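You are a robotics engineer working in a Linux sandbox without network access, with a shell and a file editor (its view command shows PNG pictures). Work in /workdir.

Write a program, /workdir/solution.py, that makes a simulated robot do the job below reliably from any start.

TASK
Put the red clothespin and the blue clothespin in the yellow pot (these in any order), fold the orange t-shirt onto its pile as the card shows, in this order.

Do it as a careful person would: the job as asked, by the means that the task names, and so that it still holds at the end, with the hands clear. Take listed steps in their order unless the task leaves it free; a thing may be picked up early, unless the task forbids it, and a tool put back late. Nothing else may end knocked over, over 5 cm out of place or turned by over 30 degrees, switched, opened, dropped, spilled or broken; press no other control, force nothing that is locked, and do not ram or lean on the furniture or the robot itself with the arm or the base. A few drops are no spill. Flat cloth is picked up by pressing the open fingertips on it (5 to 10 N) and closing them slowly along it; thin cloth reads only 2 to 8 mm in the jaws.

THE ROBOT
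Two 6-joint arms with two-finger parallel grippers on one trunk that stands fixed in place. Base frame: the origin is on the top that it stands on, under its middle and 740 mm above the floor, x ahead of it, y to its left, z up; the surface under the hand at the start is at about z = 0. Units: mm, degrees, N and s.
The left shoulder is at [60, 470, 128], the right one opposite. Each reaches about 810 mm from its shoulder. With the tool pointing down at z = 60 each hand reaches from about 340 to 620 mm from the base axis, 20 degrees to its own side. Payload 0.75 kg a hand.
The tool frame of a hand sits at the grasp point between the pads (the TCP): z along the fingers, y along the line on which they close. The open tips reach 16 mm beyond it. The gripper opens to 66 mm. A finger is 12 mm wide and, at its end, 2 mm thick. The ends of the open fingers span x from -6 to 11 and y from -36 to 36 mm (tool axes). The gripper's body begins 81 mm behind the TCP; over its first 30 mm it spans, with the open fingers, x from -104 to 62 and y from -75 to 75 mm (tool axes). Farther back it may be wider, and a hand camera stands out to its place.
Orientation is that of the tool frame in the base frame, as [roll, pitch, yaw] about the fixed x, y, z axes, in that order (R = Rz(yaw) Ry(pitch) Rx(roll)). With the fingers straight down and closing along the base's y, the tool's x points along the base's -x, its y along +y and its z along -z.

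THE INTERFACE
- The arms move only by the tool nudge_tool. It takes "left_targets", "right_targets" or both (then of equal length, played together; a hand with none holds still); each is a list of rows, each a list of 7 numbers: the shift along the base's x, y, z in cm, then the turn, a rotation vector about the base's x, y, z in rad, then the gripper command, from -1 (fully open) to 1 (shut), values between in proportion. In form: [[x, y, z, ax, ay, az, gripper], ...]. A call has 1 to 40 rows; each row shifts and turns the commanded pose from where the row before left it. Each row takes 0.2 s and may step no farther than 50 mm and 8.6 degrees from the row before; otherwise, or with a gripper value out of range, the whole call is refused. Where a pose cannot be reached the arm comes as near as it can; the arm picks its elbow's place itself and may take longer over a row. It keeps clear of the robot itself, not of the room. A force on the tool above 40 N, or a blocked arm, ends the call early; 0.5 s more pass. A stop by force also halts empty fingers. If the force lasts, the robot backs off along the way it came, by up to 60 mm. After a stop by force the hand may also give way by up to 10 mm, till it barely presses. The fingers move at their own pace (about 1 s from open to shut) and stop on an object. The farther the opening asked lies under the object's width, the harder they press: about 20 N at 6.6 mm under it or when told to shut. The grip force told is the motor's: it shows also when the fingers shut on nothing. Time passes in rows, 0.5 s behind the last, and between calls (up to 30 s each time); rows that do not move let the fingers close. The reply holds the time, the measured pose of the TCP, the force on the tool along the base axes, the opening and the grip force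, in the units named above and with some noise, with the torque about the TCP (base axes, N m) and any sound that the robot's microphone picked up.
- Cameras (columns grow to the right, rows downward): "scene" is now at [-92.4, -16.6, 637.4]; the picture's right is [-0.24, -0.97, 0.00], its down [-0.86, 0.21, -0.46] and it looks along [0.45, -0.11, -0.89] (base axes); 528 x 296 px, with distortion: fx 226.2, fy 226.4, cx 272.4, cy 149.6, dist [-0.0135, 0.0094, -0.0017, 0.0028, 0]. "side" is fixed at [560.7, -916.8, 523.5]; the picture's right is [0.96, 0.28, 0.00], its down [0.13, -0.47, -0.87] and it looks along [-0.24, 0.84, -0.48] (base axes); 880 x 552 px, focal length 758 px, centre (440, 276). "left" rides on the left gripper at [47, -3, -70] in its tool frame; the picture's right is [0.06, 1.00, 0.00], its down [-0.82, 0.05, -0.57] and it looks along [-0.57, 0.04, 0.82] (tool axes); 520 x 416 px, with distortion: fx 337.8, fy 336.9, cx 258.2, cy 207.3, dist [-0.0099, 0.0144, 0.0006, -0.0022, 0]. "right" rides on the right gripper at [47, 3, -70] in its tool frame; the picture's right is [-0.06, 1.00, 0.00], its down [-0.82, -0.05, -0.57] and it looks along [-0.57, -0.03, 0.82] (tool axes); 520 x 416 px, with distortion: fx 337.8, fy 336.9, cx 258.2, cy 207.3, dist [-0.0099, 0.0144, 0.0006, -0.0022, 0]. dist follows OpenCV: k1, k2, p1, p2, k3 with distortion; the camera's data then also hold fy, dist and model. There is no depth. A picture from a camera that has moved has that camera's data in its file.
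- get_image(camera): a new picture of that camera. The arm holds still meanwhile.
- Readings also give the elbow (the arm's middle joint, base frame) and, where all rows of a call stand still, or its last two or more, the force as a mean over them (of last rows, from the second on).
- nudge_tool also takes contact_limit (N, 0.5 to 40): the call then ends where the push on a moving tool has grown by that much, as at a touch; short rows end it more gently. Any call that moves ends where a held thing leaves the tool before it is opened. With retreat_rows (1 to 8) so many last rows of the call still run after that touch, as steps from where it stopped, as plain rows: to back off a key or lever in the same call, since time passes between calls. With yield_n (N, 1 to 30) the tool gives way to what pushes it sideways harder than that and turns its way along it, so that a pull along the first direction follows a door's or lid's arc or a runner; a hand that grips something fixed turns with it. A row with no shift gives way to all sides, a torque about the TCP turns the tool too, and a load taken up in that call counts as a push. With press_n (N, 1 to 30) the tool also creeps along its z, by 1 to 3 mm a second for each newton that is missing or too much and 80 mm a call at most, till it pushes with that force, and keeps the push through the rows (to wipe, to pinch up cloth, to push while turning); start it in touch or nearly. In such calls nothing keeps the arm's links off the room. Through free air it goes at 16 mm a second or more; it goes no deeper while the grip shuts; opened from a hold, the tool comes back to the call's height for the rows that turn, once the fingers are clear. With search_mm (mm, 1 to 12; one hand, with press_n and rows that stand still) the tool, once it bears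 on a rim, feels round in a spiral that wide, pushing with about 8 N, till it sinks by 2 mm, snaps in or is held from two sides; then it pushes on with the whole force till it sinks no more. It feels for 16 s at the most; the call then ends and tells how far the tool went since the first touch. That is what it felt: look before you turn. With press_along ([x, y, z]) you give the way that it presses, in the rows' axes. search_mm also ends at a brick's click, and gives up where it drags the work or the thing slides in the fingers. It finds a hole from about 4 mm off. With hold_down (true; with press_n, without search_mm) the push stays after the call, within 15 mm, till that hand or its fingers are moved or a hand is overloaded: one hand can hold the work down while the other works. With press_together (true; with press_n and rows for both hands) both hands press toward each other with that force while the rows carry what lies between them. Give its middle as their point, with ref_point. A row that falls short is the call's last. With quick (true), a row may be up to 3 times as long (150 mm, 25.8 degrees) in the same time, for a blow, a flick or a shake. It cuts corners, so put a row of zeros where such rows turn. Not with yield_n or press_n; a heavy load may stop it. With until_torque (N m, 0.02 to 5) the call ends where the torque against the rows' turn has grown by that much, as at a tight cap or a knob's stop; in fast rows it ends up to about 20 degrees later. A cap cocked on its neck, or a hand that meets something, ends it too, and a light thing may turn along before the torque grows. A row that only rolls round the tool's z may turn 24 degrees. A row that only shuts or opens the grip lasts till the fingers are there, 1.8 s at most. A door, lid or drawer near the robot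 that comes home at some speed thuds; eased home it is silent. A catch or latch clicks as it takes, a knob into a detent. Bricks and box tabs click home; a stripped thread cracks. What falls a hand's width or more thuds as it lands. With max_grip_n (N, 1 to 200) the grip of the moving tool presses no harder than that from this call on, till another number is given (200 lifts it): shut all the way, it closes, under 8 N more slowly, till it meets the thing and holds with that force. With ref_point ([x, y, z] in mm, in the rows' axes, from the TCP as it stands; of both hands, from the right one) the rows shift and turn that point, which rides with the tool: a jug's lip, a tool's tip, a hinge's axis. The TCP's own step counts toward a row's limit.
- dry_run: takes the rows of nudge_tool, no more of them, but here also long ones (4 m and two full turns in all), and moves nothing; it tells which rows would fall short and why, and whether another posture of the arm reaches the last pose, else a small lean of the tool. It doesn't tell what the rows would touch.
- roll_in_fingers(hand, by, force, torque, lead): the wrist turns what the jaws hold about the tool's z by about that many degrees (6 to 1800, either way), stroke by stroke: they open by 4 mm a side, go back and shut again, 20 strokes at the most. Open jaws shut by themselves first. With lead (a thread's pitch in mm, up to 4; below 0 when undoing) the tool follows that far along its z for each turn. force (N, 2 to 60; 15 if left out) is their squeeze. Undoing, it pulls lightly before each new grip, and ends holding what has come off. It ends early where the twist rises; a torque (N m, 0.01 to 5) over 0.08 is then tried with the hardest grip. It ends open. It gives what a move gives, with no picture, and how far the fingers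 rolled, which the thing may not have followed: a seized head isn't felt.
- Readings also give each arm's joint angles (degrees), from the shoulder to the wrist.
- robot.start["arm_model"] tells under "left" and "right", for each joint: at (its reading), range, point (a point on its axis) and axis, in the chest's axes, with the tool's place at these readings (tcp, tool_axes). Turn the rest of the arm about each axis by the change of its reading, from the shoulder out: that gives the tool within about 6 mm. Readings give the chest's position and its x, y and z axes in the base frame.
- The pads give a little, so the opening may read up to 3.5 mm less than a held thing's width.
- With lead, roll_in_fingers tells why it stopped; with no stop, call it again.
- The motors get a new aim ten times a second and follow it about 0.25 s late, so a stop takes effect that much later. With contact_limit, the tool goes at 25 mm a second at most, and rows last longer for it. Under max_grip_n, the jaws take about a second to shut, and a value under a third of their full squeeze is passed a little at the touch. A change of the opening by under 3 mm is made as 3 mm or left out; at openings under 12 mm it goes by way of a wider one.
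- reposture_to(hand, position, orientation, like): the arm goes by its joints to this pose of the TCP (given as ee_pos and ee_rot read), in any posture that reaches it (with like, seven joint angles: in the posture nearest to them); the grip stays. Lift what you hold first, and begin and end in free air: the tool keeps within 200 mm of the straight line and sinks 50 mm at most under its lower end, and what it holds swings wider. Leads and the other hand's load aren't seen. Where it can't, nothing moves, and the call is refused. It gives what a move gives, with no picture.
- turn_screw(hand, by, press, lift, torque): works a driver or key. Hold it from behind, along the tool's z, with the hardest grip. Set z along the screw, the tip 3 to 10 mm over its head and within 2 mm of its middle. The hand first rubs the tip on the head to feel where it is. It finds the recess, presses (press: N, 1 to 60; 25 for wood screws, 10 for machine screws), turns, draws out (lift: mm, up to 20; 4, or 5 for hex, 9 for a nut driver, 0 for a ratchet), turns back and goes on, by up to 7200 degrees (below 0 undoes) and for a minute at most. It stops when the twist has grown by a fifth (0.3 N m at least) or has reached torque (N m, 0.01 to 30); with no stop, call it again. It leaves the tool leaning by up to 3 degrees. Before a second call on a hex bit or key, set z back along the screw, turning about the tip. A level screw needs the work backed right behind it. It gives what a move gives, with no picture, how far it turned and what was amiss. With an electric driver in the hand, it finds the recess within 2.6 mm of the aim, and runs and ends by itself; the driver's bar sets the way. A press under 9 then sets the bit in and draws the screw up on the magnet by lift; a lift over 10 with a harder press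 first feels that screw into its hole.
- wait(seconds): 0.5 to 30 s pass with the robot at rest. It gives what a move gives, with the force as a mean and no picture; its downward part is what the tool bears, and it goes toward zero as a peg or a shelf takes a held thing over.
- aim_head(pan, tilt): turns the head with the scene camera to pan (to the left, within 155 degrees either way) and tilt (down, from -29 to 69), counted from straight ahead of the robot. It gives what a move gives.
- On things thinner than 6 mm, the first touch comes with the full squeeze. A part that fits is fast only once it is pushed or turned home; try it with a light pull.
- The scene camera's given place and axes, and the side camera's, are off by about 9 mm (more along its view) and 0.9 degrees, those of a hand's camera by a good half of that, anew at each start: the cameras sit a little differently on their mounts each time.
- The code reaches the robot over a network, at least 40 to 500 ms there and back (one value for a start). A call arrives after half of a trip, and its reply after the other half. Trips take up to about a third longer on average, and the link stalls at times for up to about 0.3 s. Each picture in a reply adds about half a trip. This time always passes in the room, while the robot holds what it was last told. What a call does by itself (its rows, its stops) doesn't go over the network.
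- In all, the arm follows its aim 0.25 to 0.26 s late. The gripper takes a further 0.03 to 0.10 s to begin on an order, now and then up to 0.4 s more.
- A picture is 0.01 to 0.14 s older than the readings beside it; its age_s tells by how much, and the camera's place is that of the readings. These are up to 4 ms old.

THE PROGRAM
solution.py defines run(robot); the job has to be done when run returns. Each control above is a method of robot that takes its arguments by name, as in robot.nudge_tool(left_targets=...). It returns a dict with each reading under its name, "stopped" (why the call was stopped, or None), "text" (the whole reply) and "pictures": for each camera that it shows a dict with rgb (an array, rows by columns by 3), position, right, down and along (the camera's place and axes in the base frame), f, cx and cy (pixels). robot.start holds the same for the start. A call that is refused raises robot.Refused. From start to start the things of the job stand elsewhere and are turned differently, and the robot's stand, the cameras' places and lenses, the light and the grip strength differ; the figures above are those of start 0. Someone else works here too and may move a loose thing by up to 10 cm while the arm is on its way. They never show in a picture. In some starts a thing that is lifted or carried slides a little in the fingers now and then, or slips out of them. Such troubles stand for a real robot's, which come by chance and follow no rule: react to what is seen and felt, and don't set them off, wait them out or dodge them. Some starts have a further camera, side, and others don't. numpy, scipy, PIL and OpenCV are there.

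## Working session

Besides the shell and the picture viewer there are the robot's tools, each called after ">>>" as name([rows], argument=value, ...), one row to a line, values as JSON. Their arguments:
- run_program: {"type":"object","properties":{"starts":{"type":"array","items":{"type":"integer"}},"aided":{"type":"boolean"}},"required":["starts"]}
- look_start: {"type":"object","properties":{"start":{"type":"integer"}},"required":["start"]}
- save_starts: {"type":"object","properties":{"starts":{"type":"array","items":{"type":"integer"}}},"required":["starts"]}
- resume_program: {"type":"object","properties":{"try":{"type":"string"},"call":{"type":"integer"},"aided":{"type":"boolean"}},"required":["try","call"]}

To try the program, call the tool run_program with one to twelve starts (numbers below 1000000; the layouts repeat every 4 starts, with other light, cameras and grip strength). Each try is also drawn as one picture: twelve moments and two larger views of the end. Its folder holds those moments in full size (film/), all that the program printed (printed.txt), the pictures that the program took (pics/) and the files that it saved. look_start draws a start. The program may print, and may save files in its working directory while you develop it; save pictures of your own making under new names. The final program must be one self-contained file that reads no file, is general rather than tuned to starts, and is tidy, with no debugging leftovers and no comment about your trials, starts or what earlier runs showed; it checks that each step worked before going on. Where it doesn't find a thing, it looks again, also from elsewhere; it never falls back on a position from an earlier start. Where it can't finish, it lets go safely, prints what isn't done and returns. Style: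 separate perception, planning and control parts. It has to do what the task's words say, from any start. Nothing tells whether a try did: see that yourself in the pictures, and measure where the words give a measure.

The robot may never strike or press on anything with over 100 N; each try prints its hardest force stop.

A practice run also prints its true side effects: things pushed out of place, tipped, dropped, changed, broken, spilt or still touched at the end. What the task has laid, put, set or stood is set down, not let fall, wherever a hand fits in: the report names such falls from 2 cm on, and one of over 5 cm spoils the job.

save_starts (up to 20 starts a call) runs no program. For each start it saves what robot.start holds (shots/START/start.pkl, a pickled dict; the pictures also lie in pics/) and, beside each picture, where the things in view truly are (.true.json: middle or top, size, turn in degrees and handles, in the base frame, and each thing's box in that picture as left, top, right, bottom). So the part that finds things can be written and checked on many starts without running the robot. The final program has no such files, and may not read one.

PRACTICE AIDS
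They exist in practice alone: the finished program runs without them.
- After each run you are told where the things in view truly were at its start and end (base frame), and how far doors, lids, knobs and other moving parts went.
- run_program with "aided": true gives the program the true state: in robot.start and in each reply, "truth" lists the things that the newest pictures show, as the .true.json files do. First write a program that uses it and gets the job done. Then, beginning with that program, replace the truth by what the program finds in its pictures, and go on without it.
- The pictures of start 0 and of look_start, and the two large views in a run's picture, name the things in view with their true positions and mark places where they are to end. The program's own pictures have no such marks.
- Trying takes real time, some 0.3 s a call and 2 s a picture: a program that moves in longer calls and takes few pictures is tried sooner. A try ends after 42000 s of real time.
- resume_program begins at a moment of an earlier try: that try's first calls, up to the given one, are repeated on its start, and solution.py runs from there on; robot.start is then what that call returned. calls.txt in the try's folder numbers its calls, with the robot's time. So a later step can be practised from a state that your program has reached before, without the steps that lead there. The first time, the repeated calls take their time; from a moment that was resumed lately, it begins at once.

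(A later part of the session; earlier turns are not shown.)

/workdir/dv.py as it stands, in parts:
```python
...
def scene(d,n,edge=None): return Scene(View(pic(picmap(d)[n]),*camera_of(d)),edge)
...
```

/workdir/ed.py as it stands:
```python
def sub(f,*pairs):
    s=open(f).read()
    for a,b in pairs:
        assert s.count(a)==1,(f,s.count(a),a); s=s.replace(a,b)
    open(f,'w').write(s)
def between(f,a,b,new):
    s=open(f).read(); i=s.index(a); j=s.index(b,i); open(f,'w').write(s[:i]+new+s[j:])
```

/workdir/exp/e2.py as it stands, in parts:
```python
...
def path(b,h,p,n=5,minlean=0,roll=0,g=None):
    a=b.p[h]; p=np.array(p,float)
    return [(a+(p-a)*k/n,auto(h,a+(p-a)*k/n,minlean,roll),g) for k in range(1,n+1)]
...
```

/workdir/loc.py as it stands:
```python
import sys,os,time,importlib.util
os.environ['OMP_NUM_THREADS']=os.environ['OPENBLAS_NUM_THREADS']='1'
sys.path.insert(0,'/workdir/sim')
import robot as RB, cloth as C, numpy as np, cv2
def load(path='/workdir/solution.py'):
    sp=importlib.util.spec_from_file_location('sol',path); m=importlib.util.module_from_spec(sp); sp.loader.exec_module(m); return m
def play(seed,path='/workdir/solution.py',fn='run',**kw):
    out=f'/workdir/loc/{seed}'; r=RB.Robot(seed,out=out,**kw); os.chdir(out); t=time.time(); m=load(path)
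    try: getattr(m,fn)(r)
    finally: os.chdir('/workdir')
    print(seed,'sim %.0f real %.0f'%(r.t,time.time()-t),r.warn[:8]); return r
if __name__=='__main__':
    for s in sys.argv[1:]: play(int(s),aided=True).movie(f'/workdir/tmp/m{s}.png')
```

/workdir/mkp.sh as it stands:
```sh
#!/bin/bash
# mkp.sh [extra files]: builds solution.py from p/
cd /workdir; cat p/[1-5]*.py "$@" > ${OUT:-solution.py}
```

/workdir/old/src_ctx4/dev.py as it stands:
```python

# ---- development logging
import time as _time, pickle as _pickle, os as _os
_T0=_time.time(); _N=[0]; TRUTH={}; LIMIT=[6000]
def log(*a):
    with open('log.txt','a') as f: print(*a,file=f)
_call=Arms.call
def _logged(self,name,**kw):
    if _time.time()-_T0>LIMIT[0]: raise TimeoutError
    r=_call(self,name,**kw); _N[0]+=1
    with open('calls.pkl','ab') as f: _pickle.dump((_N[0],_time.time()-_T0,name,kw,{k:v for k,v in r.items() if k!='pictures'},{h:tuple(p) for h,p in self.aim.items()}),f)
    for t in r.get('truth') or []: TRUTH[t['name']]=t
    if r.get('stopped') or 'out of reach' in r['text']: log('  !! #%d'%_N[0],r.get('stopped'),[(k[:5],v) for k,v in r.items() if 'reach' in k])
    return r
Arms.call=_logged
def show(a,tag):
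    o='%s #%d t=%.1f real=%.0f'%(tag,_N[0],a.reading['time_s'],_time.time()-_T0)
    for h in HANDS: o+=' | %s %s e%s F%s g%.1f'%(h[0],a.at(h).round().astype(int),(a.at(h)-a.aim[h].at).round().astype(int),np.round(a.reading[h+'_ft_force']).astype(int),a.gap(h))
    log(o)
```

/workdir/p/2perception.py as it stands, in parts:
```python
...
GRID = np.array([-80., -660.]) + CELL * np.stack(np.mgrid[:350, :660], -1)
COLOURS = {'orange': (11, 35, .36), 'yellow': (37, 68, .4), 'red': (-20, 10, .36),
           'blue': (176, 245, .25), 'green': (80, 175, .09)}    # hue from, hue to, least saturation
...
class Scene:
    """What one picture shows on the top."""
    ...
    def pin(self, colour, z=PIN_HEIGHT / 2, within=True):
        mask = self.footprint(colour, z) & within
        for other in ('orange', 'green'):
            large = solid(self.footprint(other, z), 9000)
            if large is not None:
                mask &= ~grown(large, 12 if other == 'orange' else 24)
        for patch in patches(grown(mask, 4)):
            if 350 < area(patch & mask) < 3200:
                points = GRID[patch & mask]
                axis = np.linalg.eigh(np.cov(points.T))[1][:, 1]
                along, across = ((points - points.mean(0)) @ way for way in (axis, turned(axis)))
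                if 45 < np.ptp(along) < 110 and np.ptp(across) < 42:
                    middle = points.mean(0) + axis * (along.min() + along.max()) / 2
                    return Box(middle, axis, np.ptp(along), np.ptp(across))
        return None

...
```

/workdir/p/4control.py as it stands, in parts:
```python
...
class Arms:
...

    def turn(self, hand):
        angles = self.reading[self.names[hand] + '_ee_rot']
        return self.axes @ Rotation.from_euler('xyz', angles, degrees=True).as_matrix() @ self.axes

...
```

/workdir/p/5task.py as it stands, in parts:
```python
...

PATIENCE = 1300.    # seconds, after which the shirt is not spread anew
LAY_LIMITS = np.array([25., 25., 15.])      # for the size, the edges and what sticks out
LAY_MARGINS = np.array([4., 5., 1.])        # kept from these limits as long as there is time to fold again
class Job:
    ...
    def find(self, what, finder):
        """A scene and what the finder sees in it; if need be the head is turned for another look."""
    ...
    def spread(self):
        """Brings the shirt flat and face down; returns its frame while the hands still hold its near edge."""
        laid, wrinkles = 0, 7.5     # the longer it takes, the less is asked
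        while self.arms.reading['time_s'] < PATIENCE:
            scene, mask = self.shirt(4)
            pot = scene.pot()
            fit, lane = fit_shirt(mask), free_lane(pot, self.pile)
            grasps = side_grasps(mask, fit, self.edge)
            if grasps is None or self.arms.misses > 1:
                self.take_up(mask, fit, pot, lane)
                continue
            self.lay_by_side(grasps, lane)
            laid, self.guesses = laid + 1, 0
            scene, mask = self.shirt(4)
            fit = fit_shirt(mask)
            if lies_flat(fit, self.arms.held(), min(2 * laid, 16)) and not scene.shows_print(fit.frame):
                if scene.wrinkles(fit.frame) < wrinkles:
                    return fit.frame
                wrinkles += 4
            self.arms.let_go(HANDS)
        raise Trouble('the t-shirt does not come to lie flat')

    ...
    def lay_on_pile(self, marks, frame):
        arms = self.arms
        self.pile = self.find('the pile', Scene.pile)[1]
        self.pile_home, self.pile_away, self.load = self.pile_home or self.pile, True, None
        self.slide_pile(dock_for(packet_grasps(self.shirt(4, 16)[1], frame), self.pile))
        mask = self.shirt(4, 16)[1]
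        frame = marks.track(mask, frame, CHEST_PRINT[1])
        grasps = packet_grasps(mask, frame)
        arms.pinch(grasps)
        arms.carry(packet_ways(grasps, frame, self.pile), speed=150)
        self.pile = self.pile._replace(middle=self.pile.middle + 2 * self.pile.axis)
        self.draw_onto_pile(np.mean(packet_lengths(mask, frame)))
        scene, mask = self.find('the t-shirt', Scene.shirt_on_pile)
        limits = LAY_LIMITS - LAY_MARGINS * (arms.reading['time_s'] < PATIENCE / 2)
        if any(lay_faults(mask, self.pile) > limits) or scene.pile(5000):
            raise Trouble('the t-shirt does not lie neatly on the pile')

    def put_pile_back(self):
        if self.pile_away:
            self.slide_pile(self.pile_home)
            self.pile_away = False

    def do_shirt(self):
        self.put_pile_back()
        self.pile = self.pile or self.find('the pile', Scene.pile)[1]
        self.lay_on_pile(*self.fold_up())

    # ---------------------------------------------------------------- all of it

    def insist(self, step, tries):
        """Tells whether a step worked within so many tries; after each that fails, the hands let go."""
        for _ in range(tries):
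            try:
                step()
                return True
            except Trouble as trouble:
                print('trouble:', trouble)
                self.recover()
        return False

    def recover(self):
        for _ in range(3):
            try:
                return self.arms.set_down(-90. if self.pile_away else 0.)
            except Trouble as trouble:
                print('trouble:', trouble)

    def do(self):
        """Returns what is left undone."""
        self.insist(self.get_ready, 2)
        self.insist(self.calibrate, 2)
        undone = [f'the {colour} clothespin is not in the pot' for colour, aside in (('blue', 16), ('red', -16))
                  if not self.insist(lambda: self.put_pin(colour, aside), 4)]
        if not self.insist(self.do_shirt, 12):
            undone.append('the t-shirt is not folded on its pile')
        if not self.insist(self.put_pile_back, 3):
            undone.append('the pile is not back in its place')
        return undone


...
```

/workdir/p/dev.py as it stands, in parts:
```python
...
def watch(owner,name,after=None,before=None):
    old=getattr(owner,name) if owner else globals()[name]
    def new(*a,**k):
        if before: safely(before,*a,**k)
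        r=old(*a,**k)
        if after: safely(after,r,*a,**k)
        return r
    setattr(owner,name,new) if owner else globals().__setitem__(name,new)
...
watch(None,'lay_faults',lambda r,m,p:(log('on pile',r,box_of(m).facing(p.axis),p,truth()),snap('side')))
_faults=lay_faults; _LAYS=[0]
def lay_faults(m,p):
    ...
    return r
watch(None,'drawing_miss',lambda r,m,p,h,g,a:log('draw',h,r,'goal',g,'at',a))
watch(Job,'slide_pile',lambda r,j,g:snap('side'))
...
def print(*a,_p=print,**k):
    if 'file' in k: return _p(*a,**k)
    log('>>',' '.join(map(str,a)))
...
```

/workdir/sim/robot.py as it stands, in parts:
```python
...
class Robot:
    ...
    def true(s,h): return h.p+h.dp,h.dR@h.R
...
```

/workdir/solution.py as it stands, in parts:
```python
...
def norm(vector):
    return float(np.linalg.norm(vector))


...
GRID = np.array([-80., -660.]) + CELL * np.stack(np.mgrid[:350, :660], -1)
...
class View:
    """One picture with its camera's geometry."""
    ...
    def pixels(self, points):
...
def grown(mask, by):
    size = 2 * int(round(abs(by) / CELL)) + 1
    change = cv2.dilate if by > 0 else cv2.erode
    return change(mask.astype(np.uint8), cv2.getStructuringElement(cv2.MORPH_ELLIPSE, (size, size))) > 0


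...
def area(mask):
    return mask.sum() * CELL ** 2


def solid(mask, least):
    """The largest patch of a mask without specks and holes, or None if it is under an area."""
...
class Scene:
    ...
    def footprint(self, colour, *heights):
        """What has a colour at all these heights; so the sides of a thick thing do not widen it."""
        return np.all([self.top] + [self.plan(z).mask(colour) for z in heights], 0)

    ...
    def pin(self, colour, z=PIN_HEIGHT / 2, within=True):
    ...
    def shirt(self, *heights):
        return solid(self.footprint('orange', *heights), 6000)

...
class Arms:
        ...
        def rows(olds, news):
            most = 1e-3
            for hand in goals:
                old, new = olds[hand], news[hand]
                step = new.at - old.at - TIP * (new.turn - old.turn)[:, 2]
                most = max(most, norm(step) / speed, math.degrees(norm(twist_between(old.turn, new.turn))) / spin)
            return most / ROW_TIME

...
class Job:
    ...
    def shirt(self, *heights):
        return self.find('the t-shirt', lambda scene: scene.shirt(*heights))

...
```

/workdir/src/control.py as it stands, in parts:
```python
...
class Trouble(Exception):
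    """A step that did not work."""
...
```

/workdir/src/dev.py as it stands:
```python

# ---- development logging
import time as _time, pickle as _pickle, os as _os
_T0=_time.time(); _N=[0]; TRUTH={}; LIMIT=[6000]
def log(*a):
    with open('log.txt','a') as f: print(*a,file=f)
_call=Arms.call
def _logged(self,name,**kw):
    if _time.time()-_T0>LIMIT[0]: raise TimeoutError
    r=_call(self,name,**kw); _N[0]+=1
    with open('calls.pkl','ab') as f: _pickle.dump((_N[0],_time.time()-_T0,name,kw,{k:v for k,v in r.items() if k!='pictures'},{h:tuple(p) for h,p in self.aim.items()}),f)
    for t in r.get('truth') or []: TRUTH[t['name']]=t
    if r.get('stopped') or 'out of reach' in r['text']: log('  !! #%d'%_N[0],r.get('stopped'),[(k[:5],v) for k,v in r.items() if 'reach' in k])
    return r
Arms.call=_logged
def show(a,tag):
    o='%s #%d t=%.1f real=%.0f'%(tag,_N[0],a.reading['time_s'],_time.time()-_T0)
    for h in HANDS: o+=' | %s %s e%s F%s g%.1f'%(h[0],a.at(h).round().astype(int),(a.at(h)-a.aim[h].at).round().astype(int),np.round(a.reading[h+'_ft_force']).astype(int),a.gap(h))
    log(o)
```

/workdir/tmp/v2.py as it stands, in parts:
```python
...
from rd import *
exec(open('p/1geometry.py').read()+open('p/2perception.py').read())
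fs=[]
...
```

```bash
cd /workdir; cp -r p old/p030; python3 - <<'E'
from ed import *
sub('p/2perception.py',("'orange': (11, 35, .36), 'yellow': (37, 68, .4)","'orange': (11, 37, .36), 'yellow': (39, 68, .4)"))
sub('p/5task.py',("PATIENCE = 1300.    # seconds, after which the shirt is not spread anew\n",
"PATIENCE = 1050.    # seconds, after which the shirt is not spread anew\nFOLDING_TIME = 200.     # the least that it takes to spread and fold it\n"),
("""        self.put_pile_back()
        self.pile = self.pile or self.find('the pile', Scene.pile)[1]
""","""        self.put_pile_back()
        if self.arms.reading['time_s'] > PATIENCE - FOLDING_TIME:
            raise Trouble('there is no time left to fold the t-shirt anew')
        self.pile = self.pile or self.find('the pile', Scene.pile)[1]
"""))
between('p/dev.py',"_faults=lay_faults","watch(None,'drawing_miss'","")
E
grep -n "drawing_miss\|_faults" p/dev.py; cat ed.py
```

```text
66:watch(None,'packet_faults',lambda r,m,f,p:log('packet',r,[edges_at(m,f,u=u)[0] for u in (-62,0,62)],truth()))
70:watch(None,'lay_faults',lambda r,m,p:(log('on pile',r,box_of(m).facing(p.axis),p,truth()),snap('side')))
71:watch(None,'drawing_miss',lambda r,m,p,h,g,a:log('draw',h,r,'goal',g,'at',a))
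def sub(f,*pairs):
    s=open(f).read()
    for a,b in pairs:
        assert s.count(a)==1,(f,s.count(a),a); s=s.replace(a,b)
    open(f,'w').write(s)
def between(f,a,b,new):
    s=open(f).read(); i=s.index(a); j=s.index(b,i); open(f,'w').write(s[:i]+new+s[j:])
```

```bash
cd /workdir; python3 - <<'E'
from ed import *
sub('p/5task.py',("FOLDING_TIME = 200.     # the least that it takes to spread and fold it\n",""),
("""        if self.arms.reading['time_s'] > PATIENCE - FOLDING_TIME:
            raise Trouble('there is no time left to fold the t-shirt anew')
""",""),
("""    def insist(self, step, tries):
        \"\"\"Tells whether a step worked within so many tries; after each that fails, the hands let go.\"\"\"
        for _ in range(tries):
            try:
                step()
                return True
            except Trouble as trouble:
                print('trouble:', trouble)
                self.recover()
        return False
""","""    def insist(self, step, tries, until=math.inf):
        \"\"\"Tells whether a step worked within so many tries and so much time; after a failure the hands let go.\"\"\"
        for _ in range(tries):
            try:
                step()
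                return True
            except Trouble as trouble:
                print('trouble:', trouble)
                self.recover()
            if self.arms.time() > until:
                break
        return False
"""),
("self.insist(self.do_shirt, 12)","self.insist(self.do_shirt, 20, PATIENCE)"),
("while self.arms.reading['time_s'] < PATIENCE:","while self.arms.time() < PATIENCE:"),
("(arms.reading['time_s'] < PATIENCE / 2)","(arms.time() < PATIENCE / 2)"))
sub('p/4control.py',("""    def turn(self, hand):
""","""    def time(self):
        return self.reading['time_s']

    def turn(self, hand):
"""))
E
./mkp.sh p/dev.py; ./py tmp/l3.py 1 2>&1 | tail -12; grep -E "HOOK|CRASH" loc/*/log.txt; ls pics | head; ls shots | head -50; cat tmp/l3.py | head -70
```

```text
1 cal t22 []
1 unfold t70 []
1 diag side t91 []
1 side t106 []
[array([-105.,   17.]), array([-137.,  355.])]
1 near t112 []
1 far t125 []
1 hem t142 [(127.8, 'hands collide'), (128.6, 'hands collide'), (128.8, 'hands collide')]
1 pile t184 [(162.5, 'hands collide'), (162.7, 'hands collide'), (162.9, 'hands collide')]
[241. 147.  73.]
1 back t214 []
[320. 404.  73.]
0
1
10
11
12
13
14
15
16
17
18
19
2
3
4
5
5000
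5001
5002
5003
5004
5005
5006
5007
5008
5009
5010
5011
5012
5013
5014
5015
5016
5017
5018
5019
6
7
8
9
# kinematic smoke test of the later stages, cloth switched off
import sys,os; sys.path.insert(0,'/workdir')
import loc,numpy as np
import robot as RB, cloth as C
for seed in map(int,sys.argv[1:]):
    out=f'/workdir/loc/{seed}'; r=RB.Robot(seed,out=out,aided=True,state=(205,-10,-90,False),noise=0.3); os.chdir(out)
    m=loc.load('/workdir/solution.py'); run=C.J.run; C.J.run=lambda n:None
    m.find_fingertips=lambda v,at,R:v.pixels(at); job=m.Job(r); job.get_ready(); job.calibrate(); job.pile=job.find('pile',m.Scene.pile)[1]
    m.Arms.holds=lambda s,h,l=0: s.aim[h].gap==0
    sc,mask=job.shirt(4); fit=m.fit_shirt(mask); lane=m.free_lane(sc.pot(),job.pile); fr=fit.frame; A=job.arms
    def stage(n): print(seed,n,'t%.0f'%r.t,[w for w in r.warn if 'presses' not in w[1]][:6]); r.warn.clear()
    stage('cal')
    h,g=m.heap_grasp(mask,job.edge,job.pile); A.grab(h,g); m.lay_faults=lambda *a:(0,0,0)
    m.Scene.hanging_length=lambda *a:480.; tip_of=m.tip_of; n=[0]
    def fake(mask,merit):
        n[0]+=1; s=(-1,1)[n[0]%2==0]; return np.array([335.,-25*s]),m.compass(122*s)
    m.tip_of=fake; job.unfold(h,False,lane); stage('unfold'); m.tip_of=tip_of
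    g={'left':m.grasp_along('left',np.array([140.,281]),m.compass(-56),50.,0),'right':m.grasp_along('right',np.array([435.,102]),m.compass(171),44.,0)}
    job.lay_by_side(g,lane); A.let_go(m.HANDS); stage('diag side')
    g=m.side_grasps(mask,fit,job.edge); job.lay_by_side(g,lane); stage('side'); print([fr.local(p.at[:2]).round() for p in A.held().values()])
    job.fold(m.side_fold(fr,A.held(),-1)); stage('near')
    A.pinch(g); job.fold(m.side_fold(fr,A.held(),1)); stage('far')
    body=m.drawn(fr.place(np.array([(-64,0),(62,0),(92,420),(-92,420)])))
    g,f=m.hem_fold(body,fr); A.pinch(g); job.fold(f); stage('hem')
    body=m.drawn(fr.place(np.array([(-88,222),(88,222),(92,420),(-92,420)])))
    m.drawing_miss=lambda *a:np.zeros(3); sc.pile=lambda *a:None; job.shirt=lambda *a:(sc,body); find=job.find; job.find=lambda w,f:(sc,body) if "shirt" in w else find(w,f); C.X[:C.N,2]=-500
    m.Landmarks.track=lambda s,k,f,v=0:f; m.snap=getattr(m,"snap",None); job.lay_on_pile(m.Landmarks(body,fr),fr); stage('pile'); print(np.round(r.pile))
    job.put_pile_back(); stage('back'); print(np.round(r.pile))
    C.J.run=run; os.chdir('/workdir')
```

```bash
cd /workdir; cat > tmp/s1.py <<'E'
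import sys,pickle,json,glob; sys.path.insert(0,'/workdir')
import loc,numpy as np
m=loc.load('/workdir/solution.py')
for d in sorted(glob.glob('shots/*'),key=lambda s:int(s.split('/')[1])):
    try: st=pickle.load(open(d+'/start.pkl','rb'))
    except Exception as e: print(d,e); continue
    sc=m.Scene(m.View(st['pictures']['scene']))
    f=glob.glob(d+'/pics/*scene*.true.json'); T={}
    if f:
        j=json.load(open(f[0])); j=j if isinstance(j,list) else j.get('things',j); T={t['name']:t for t in j}
    pot=sc.pot(); o=[d.split('/')[1]]
    for n,b in (('pot',pot),('red clothespin',sc.pin('red')),('blue clothespin',sc.pin('blue'))):
        o.append('%s:%s'%(n[:3],'-' if b is None else (int(np.linalg.norm(b.middle-T[n]['centre'][:2])) if n in T else '?')))
    o.append('%dx%d'%(pot.length,pot.width) if pot else ''); s=sc.shirt(30); o.append(int(m.area(s)/1000) if s is not None else None)
    print(*o,end=' | ')
E
./py tmp/s1.py
```

```text
0 pot:13 red:14 blu:15 118x115 29 | 1 pot:6 red:7 blu:7 111x112 28 | 2 pot:20 red:28 blu:708 109x110 28 | 3 pot:16 red:20 blu:20 110x111 24 | 4 pot:9 red:8 blu:8 110x110 27 | 5 pot:18 red:15 blu:14 114x113 29 | 6 pot:26 red:28 blu:730 109x113 31 | 7 pot:13 red:16 blu:12 109x108 24 | 8 pot:1 red:2 blu:2 114x112 28 | 9 pot:6 red:10 blu:9 109x111 26 | 10 pot:20 red:27 blu:23 108x108 29 | 11 pot:3 red:3 blu:2 109x109 24 | 12 pot:18 red:19 blu:20 112x111 28 | 13 pot:3 red:6 blu:6 109x108 26 | 14 pot:7 red:3 blu:1 115x114 33 | 15 pot:17 red:21 blu:19 109x110 25 | 16 pot:29 red:35 blu:34 115x115 29 | 17 pot:14 red:15 blu:13 107x106 26 | 18 pot:14 red:15 blu:15 112x113 32 | 19 pot:13 red:13 blu:9 111x112 26 | 5000 pot:8 red:5 blu:8 110x110 27 | 5001 pot:14 red:18 blu:15 113x114 29 | 5002 pot:7 red:7 blu:7 111x112 30 | 5003 pot:11 red:10 blu:11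 108x108 24 | 5004 pot:6 red:6 blu:9 111x112 28 | 5005 pot:21 red:20 blu:19 107x108 26 | 5006 pot:7 red:8 blu:9 110x111 31 | 5007 pot:2 red:3 blu:3 108x107 24 | 5008 pot:3 red:3 blu:4 111x110 27 | 5009 pot:9 red:10 blu:7 111x110 27 | 5010 pot:15 red:16 blu:17 110x110 31 | 5011 pot:7 red:10 blu:7 109x111 24 | 5012 pot:7 red:8 blu:8 116x113 29 | 5013 pot:3 red:3 blu:3 110x109 26 | 5014 pot:23 red:20 blu:19 107x109 30 | 5015 pot:26 red:30 blu:28 115x116 26 | 5016 pot:9 red:11 blu:10 114x113 28 | 5017 pot:20 red:21 blu:24 110x113 27 | 5018 pot:11 red:12 blu:14 111x111 30 | 5019 pot:13 red:18 blu:14 107x109 24 | 
```

```bash
cd /workdir; cat > tmp/s2.py <<'E'
import sys,pickle,json,glob; sys.path.insert(0,'/workdir')
import loc,numpy as np,cv2
m=loc.load('/workdir/solution.py'); rows=[]
for n in (2,6):
    st=pickle.load(open(f'shots/{n}/start.pkl','rb')); v=m.View(st['pictures']['scene']); sc=m.Scene(v)
    b=sc.pin('blue'); print(b)
    im=cv2.resize(v.rgb,None,fx=2,fy=2,interpolation=cv2.INTER_CUBIC)
    pts=m.GRID[sc.footprint('blue',8.5)]; px=v.pixels(np.insert(pts,2,8.5,1))*2
    im2=im.copy()
    for p in px.astype(int): im2[p[1]%im.shape[0],p[0]%im.shape[1]]=(255,0,255)
    rows.append(np.hstack([im,im2]))
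cv2.imwrite('tmp/a.png',np.vstack(rows)[...,::-1])
E
./py tmp/s2.py
```

```text
Box(middle=array([245.8704402 , 382.95872189]), axis=array([-0.15362633,  0.98812901]), length=np.float64(103.55443349926568), width=np.float64(34.609117937436665))
Box(middle=array([277.43584874, 410.49688226]), axis=array([-0.0525319 ,  0.99861925]), length=np.float64(102.59460976410931), width=np.float64(38.053621367373175))
```

View /workdir/tmp/a.png

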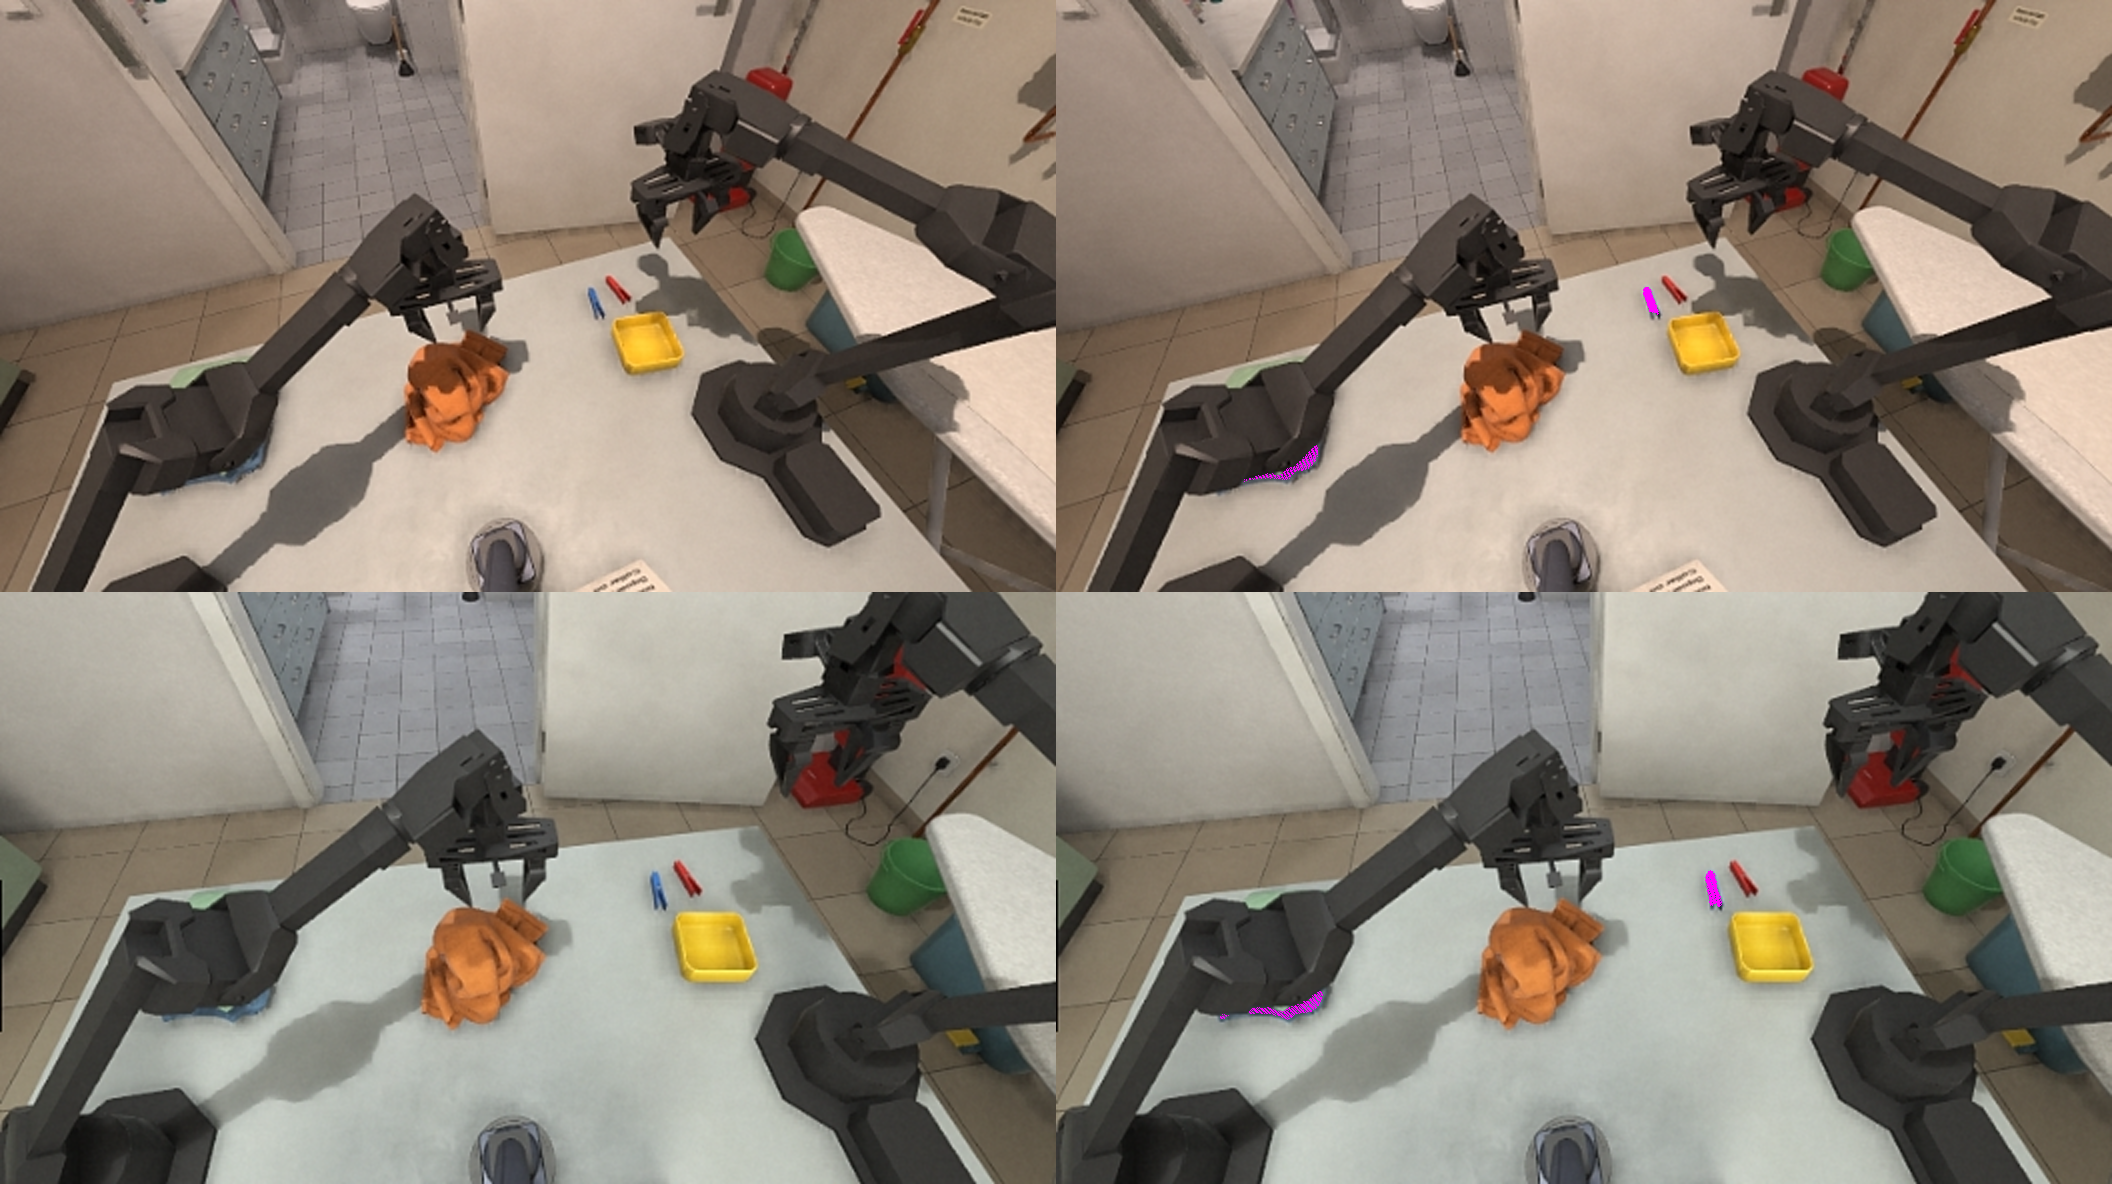

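```bash
cd /workdir; ls runs | grep -E "^03[12]" | tr '\n' ' '; ls runs/032_start*/pics | head -30; cat > tmp/s3.py <<'E'
import sys,pickle,json,glob; sys.path.insert(0,'/workdir')
import loc,numpy as np,cv2
from PIL import Image
m=loc.load('/workdir/solution.py')
for d in sorted(glob.glob('runs/03[12]_start*')):
    fs=sorted(glob.glob(d+'/pics/*scene.png'))
    for f in fs[1:2]+fs[-1:]:
        j=json.load(open(f[:-4]+'.json')); j['rgb']=np.array(Image.open(f).convert('RGB'))
        sc=m.Scene(m.View(j)); g=m.solid(sc.footprint('green',8.5),9000)
        if g is None: print(f,'no green'); continue
        b=sc.footprint('blue',8.5)&m.grown(g,70)
        print(f,[int(m.area(b&~m.grown(g,k))) for k in (0,12,18,24,30,36)])
E
./py tmp/s3.py
```

```text
031_start73 031_start74 031_start75 031_start78 031_start80 032_start73 032_start74 032_start75 032_start78 032_start80 runs/032_start73/pics:
000_left.json
000_left.png
000_right.json
000_right.png
000_scene.json
000_scene.png
000_side.json
000_side.png
003_scene.json
003_scene.png
004_scene.json
004_scene.png
006_scene.json
006_scene.png
009_scene.json
009_scene.png
012_scene.json
012_scene.png
015_scene.json
015_scene.png
018_scene.json
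018_scene.png
019_scene.json
019_scene.png
021_right.json
021_right.png
032_right.json
032_right.png
036_right.json
runs/031_start73/pics/003_scene.png [5064, 1816, 560, 0, 0, 0]
runs/031_start73/pics/041_scene.png [5060, 1760, 524, 0, 0, 0]
runs/031_start74/pics/003_scene.png [4156, 1084, 192, 0, 0, 0]
runs/031_start74/pics/041_scene.png [4260, 1128, 208, 0, 0, 0]
runs/031_start75/pics/003_scene.png [4508, 1436, 396, 0, 0, 0]
runs/031_start75/pics/041_scene.png [4408, 1344, 372, 0, 0, 0]
runs/031_start78/pics/003_scene.png [5660, 1832, 408, 4, 0, 0]
runs/031_start78/pics/042_scene.png [5628, 1828, 412, 4, 0, 0]
runs/031_start80/pics/003_scene.png [4432, 928, 84, 0, 0, 0]
runs/031_start80/pics/045_scene.png [4496, 964, 132, 0, 0, 0]
runs/032_start73/pics/003_scene.png [5064, 1816, 560, 0, 0, 0]
runs/032_start73/pics/166_scene.png [5056, 1760, 516, 0, 0, 0]
runs/032_start74/pics/003_scene.png [4164, 1108, 204, 0, 0, 0]
runs/032_start74/pics/166_scene.png [4180, 1112, 204, 0, 0, 0]
runs/032_start75/pics/003_scene.png [4508, 1436, 396, 0, 0, 0]
runs/032_start75/pics/165_scene.png [4384, 1408, 372, 4, 0, 0]
runs/032_start78/pics/003_scene.png [5728, 1864, 480, 8, 0, 0]
runs/032_start78/pics/167_scene.png [5652, 1824, 472, 8, 0, 0]
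runs/032_start80/pics/003_scene.png [4348, 904, 80, 0, 0, 0]
runs/032_start80/pics/165_scene.png [4336, 888, 88, 0, 0, 0]
```

```bash
cd /workdir; python3 - <<'E'
from ed import *
sub('p/2perception.py',("12 if other == 'orange' else 24","12 if other == 'orange' else 30"))
E
./mkp.sh p/dev.py; ./py tmp/l3.py 2 2>&1 | tail -4; grep -E "HOOK|CRASH" loc/*/log.txt
```

```text
2 pile t173 [(152.6, 'hands collide'), (152.8, 'hands collide'), (153.0, 'hands collide'), (156.1, 'left body hits table'), (156.1, 'hands collide')]
[326. 143.  82.]
2 back t201 []
[362. 412.  82.]
```

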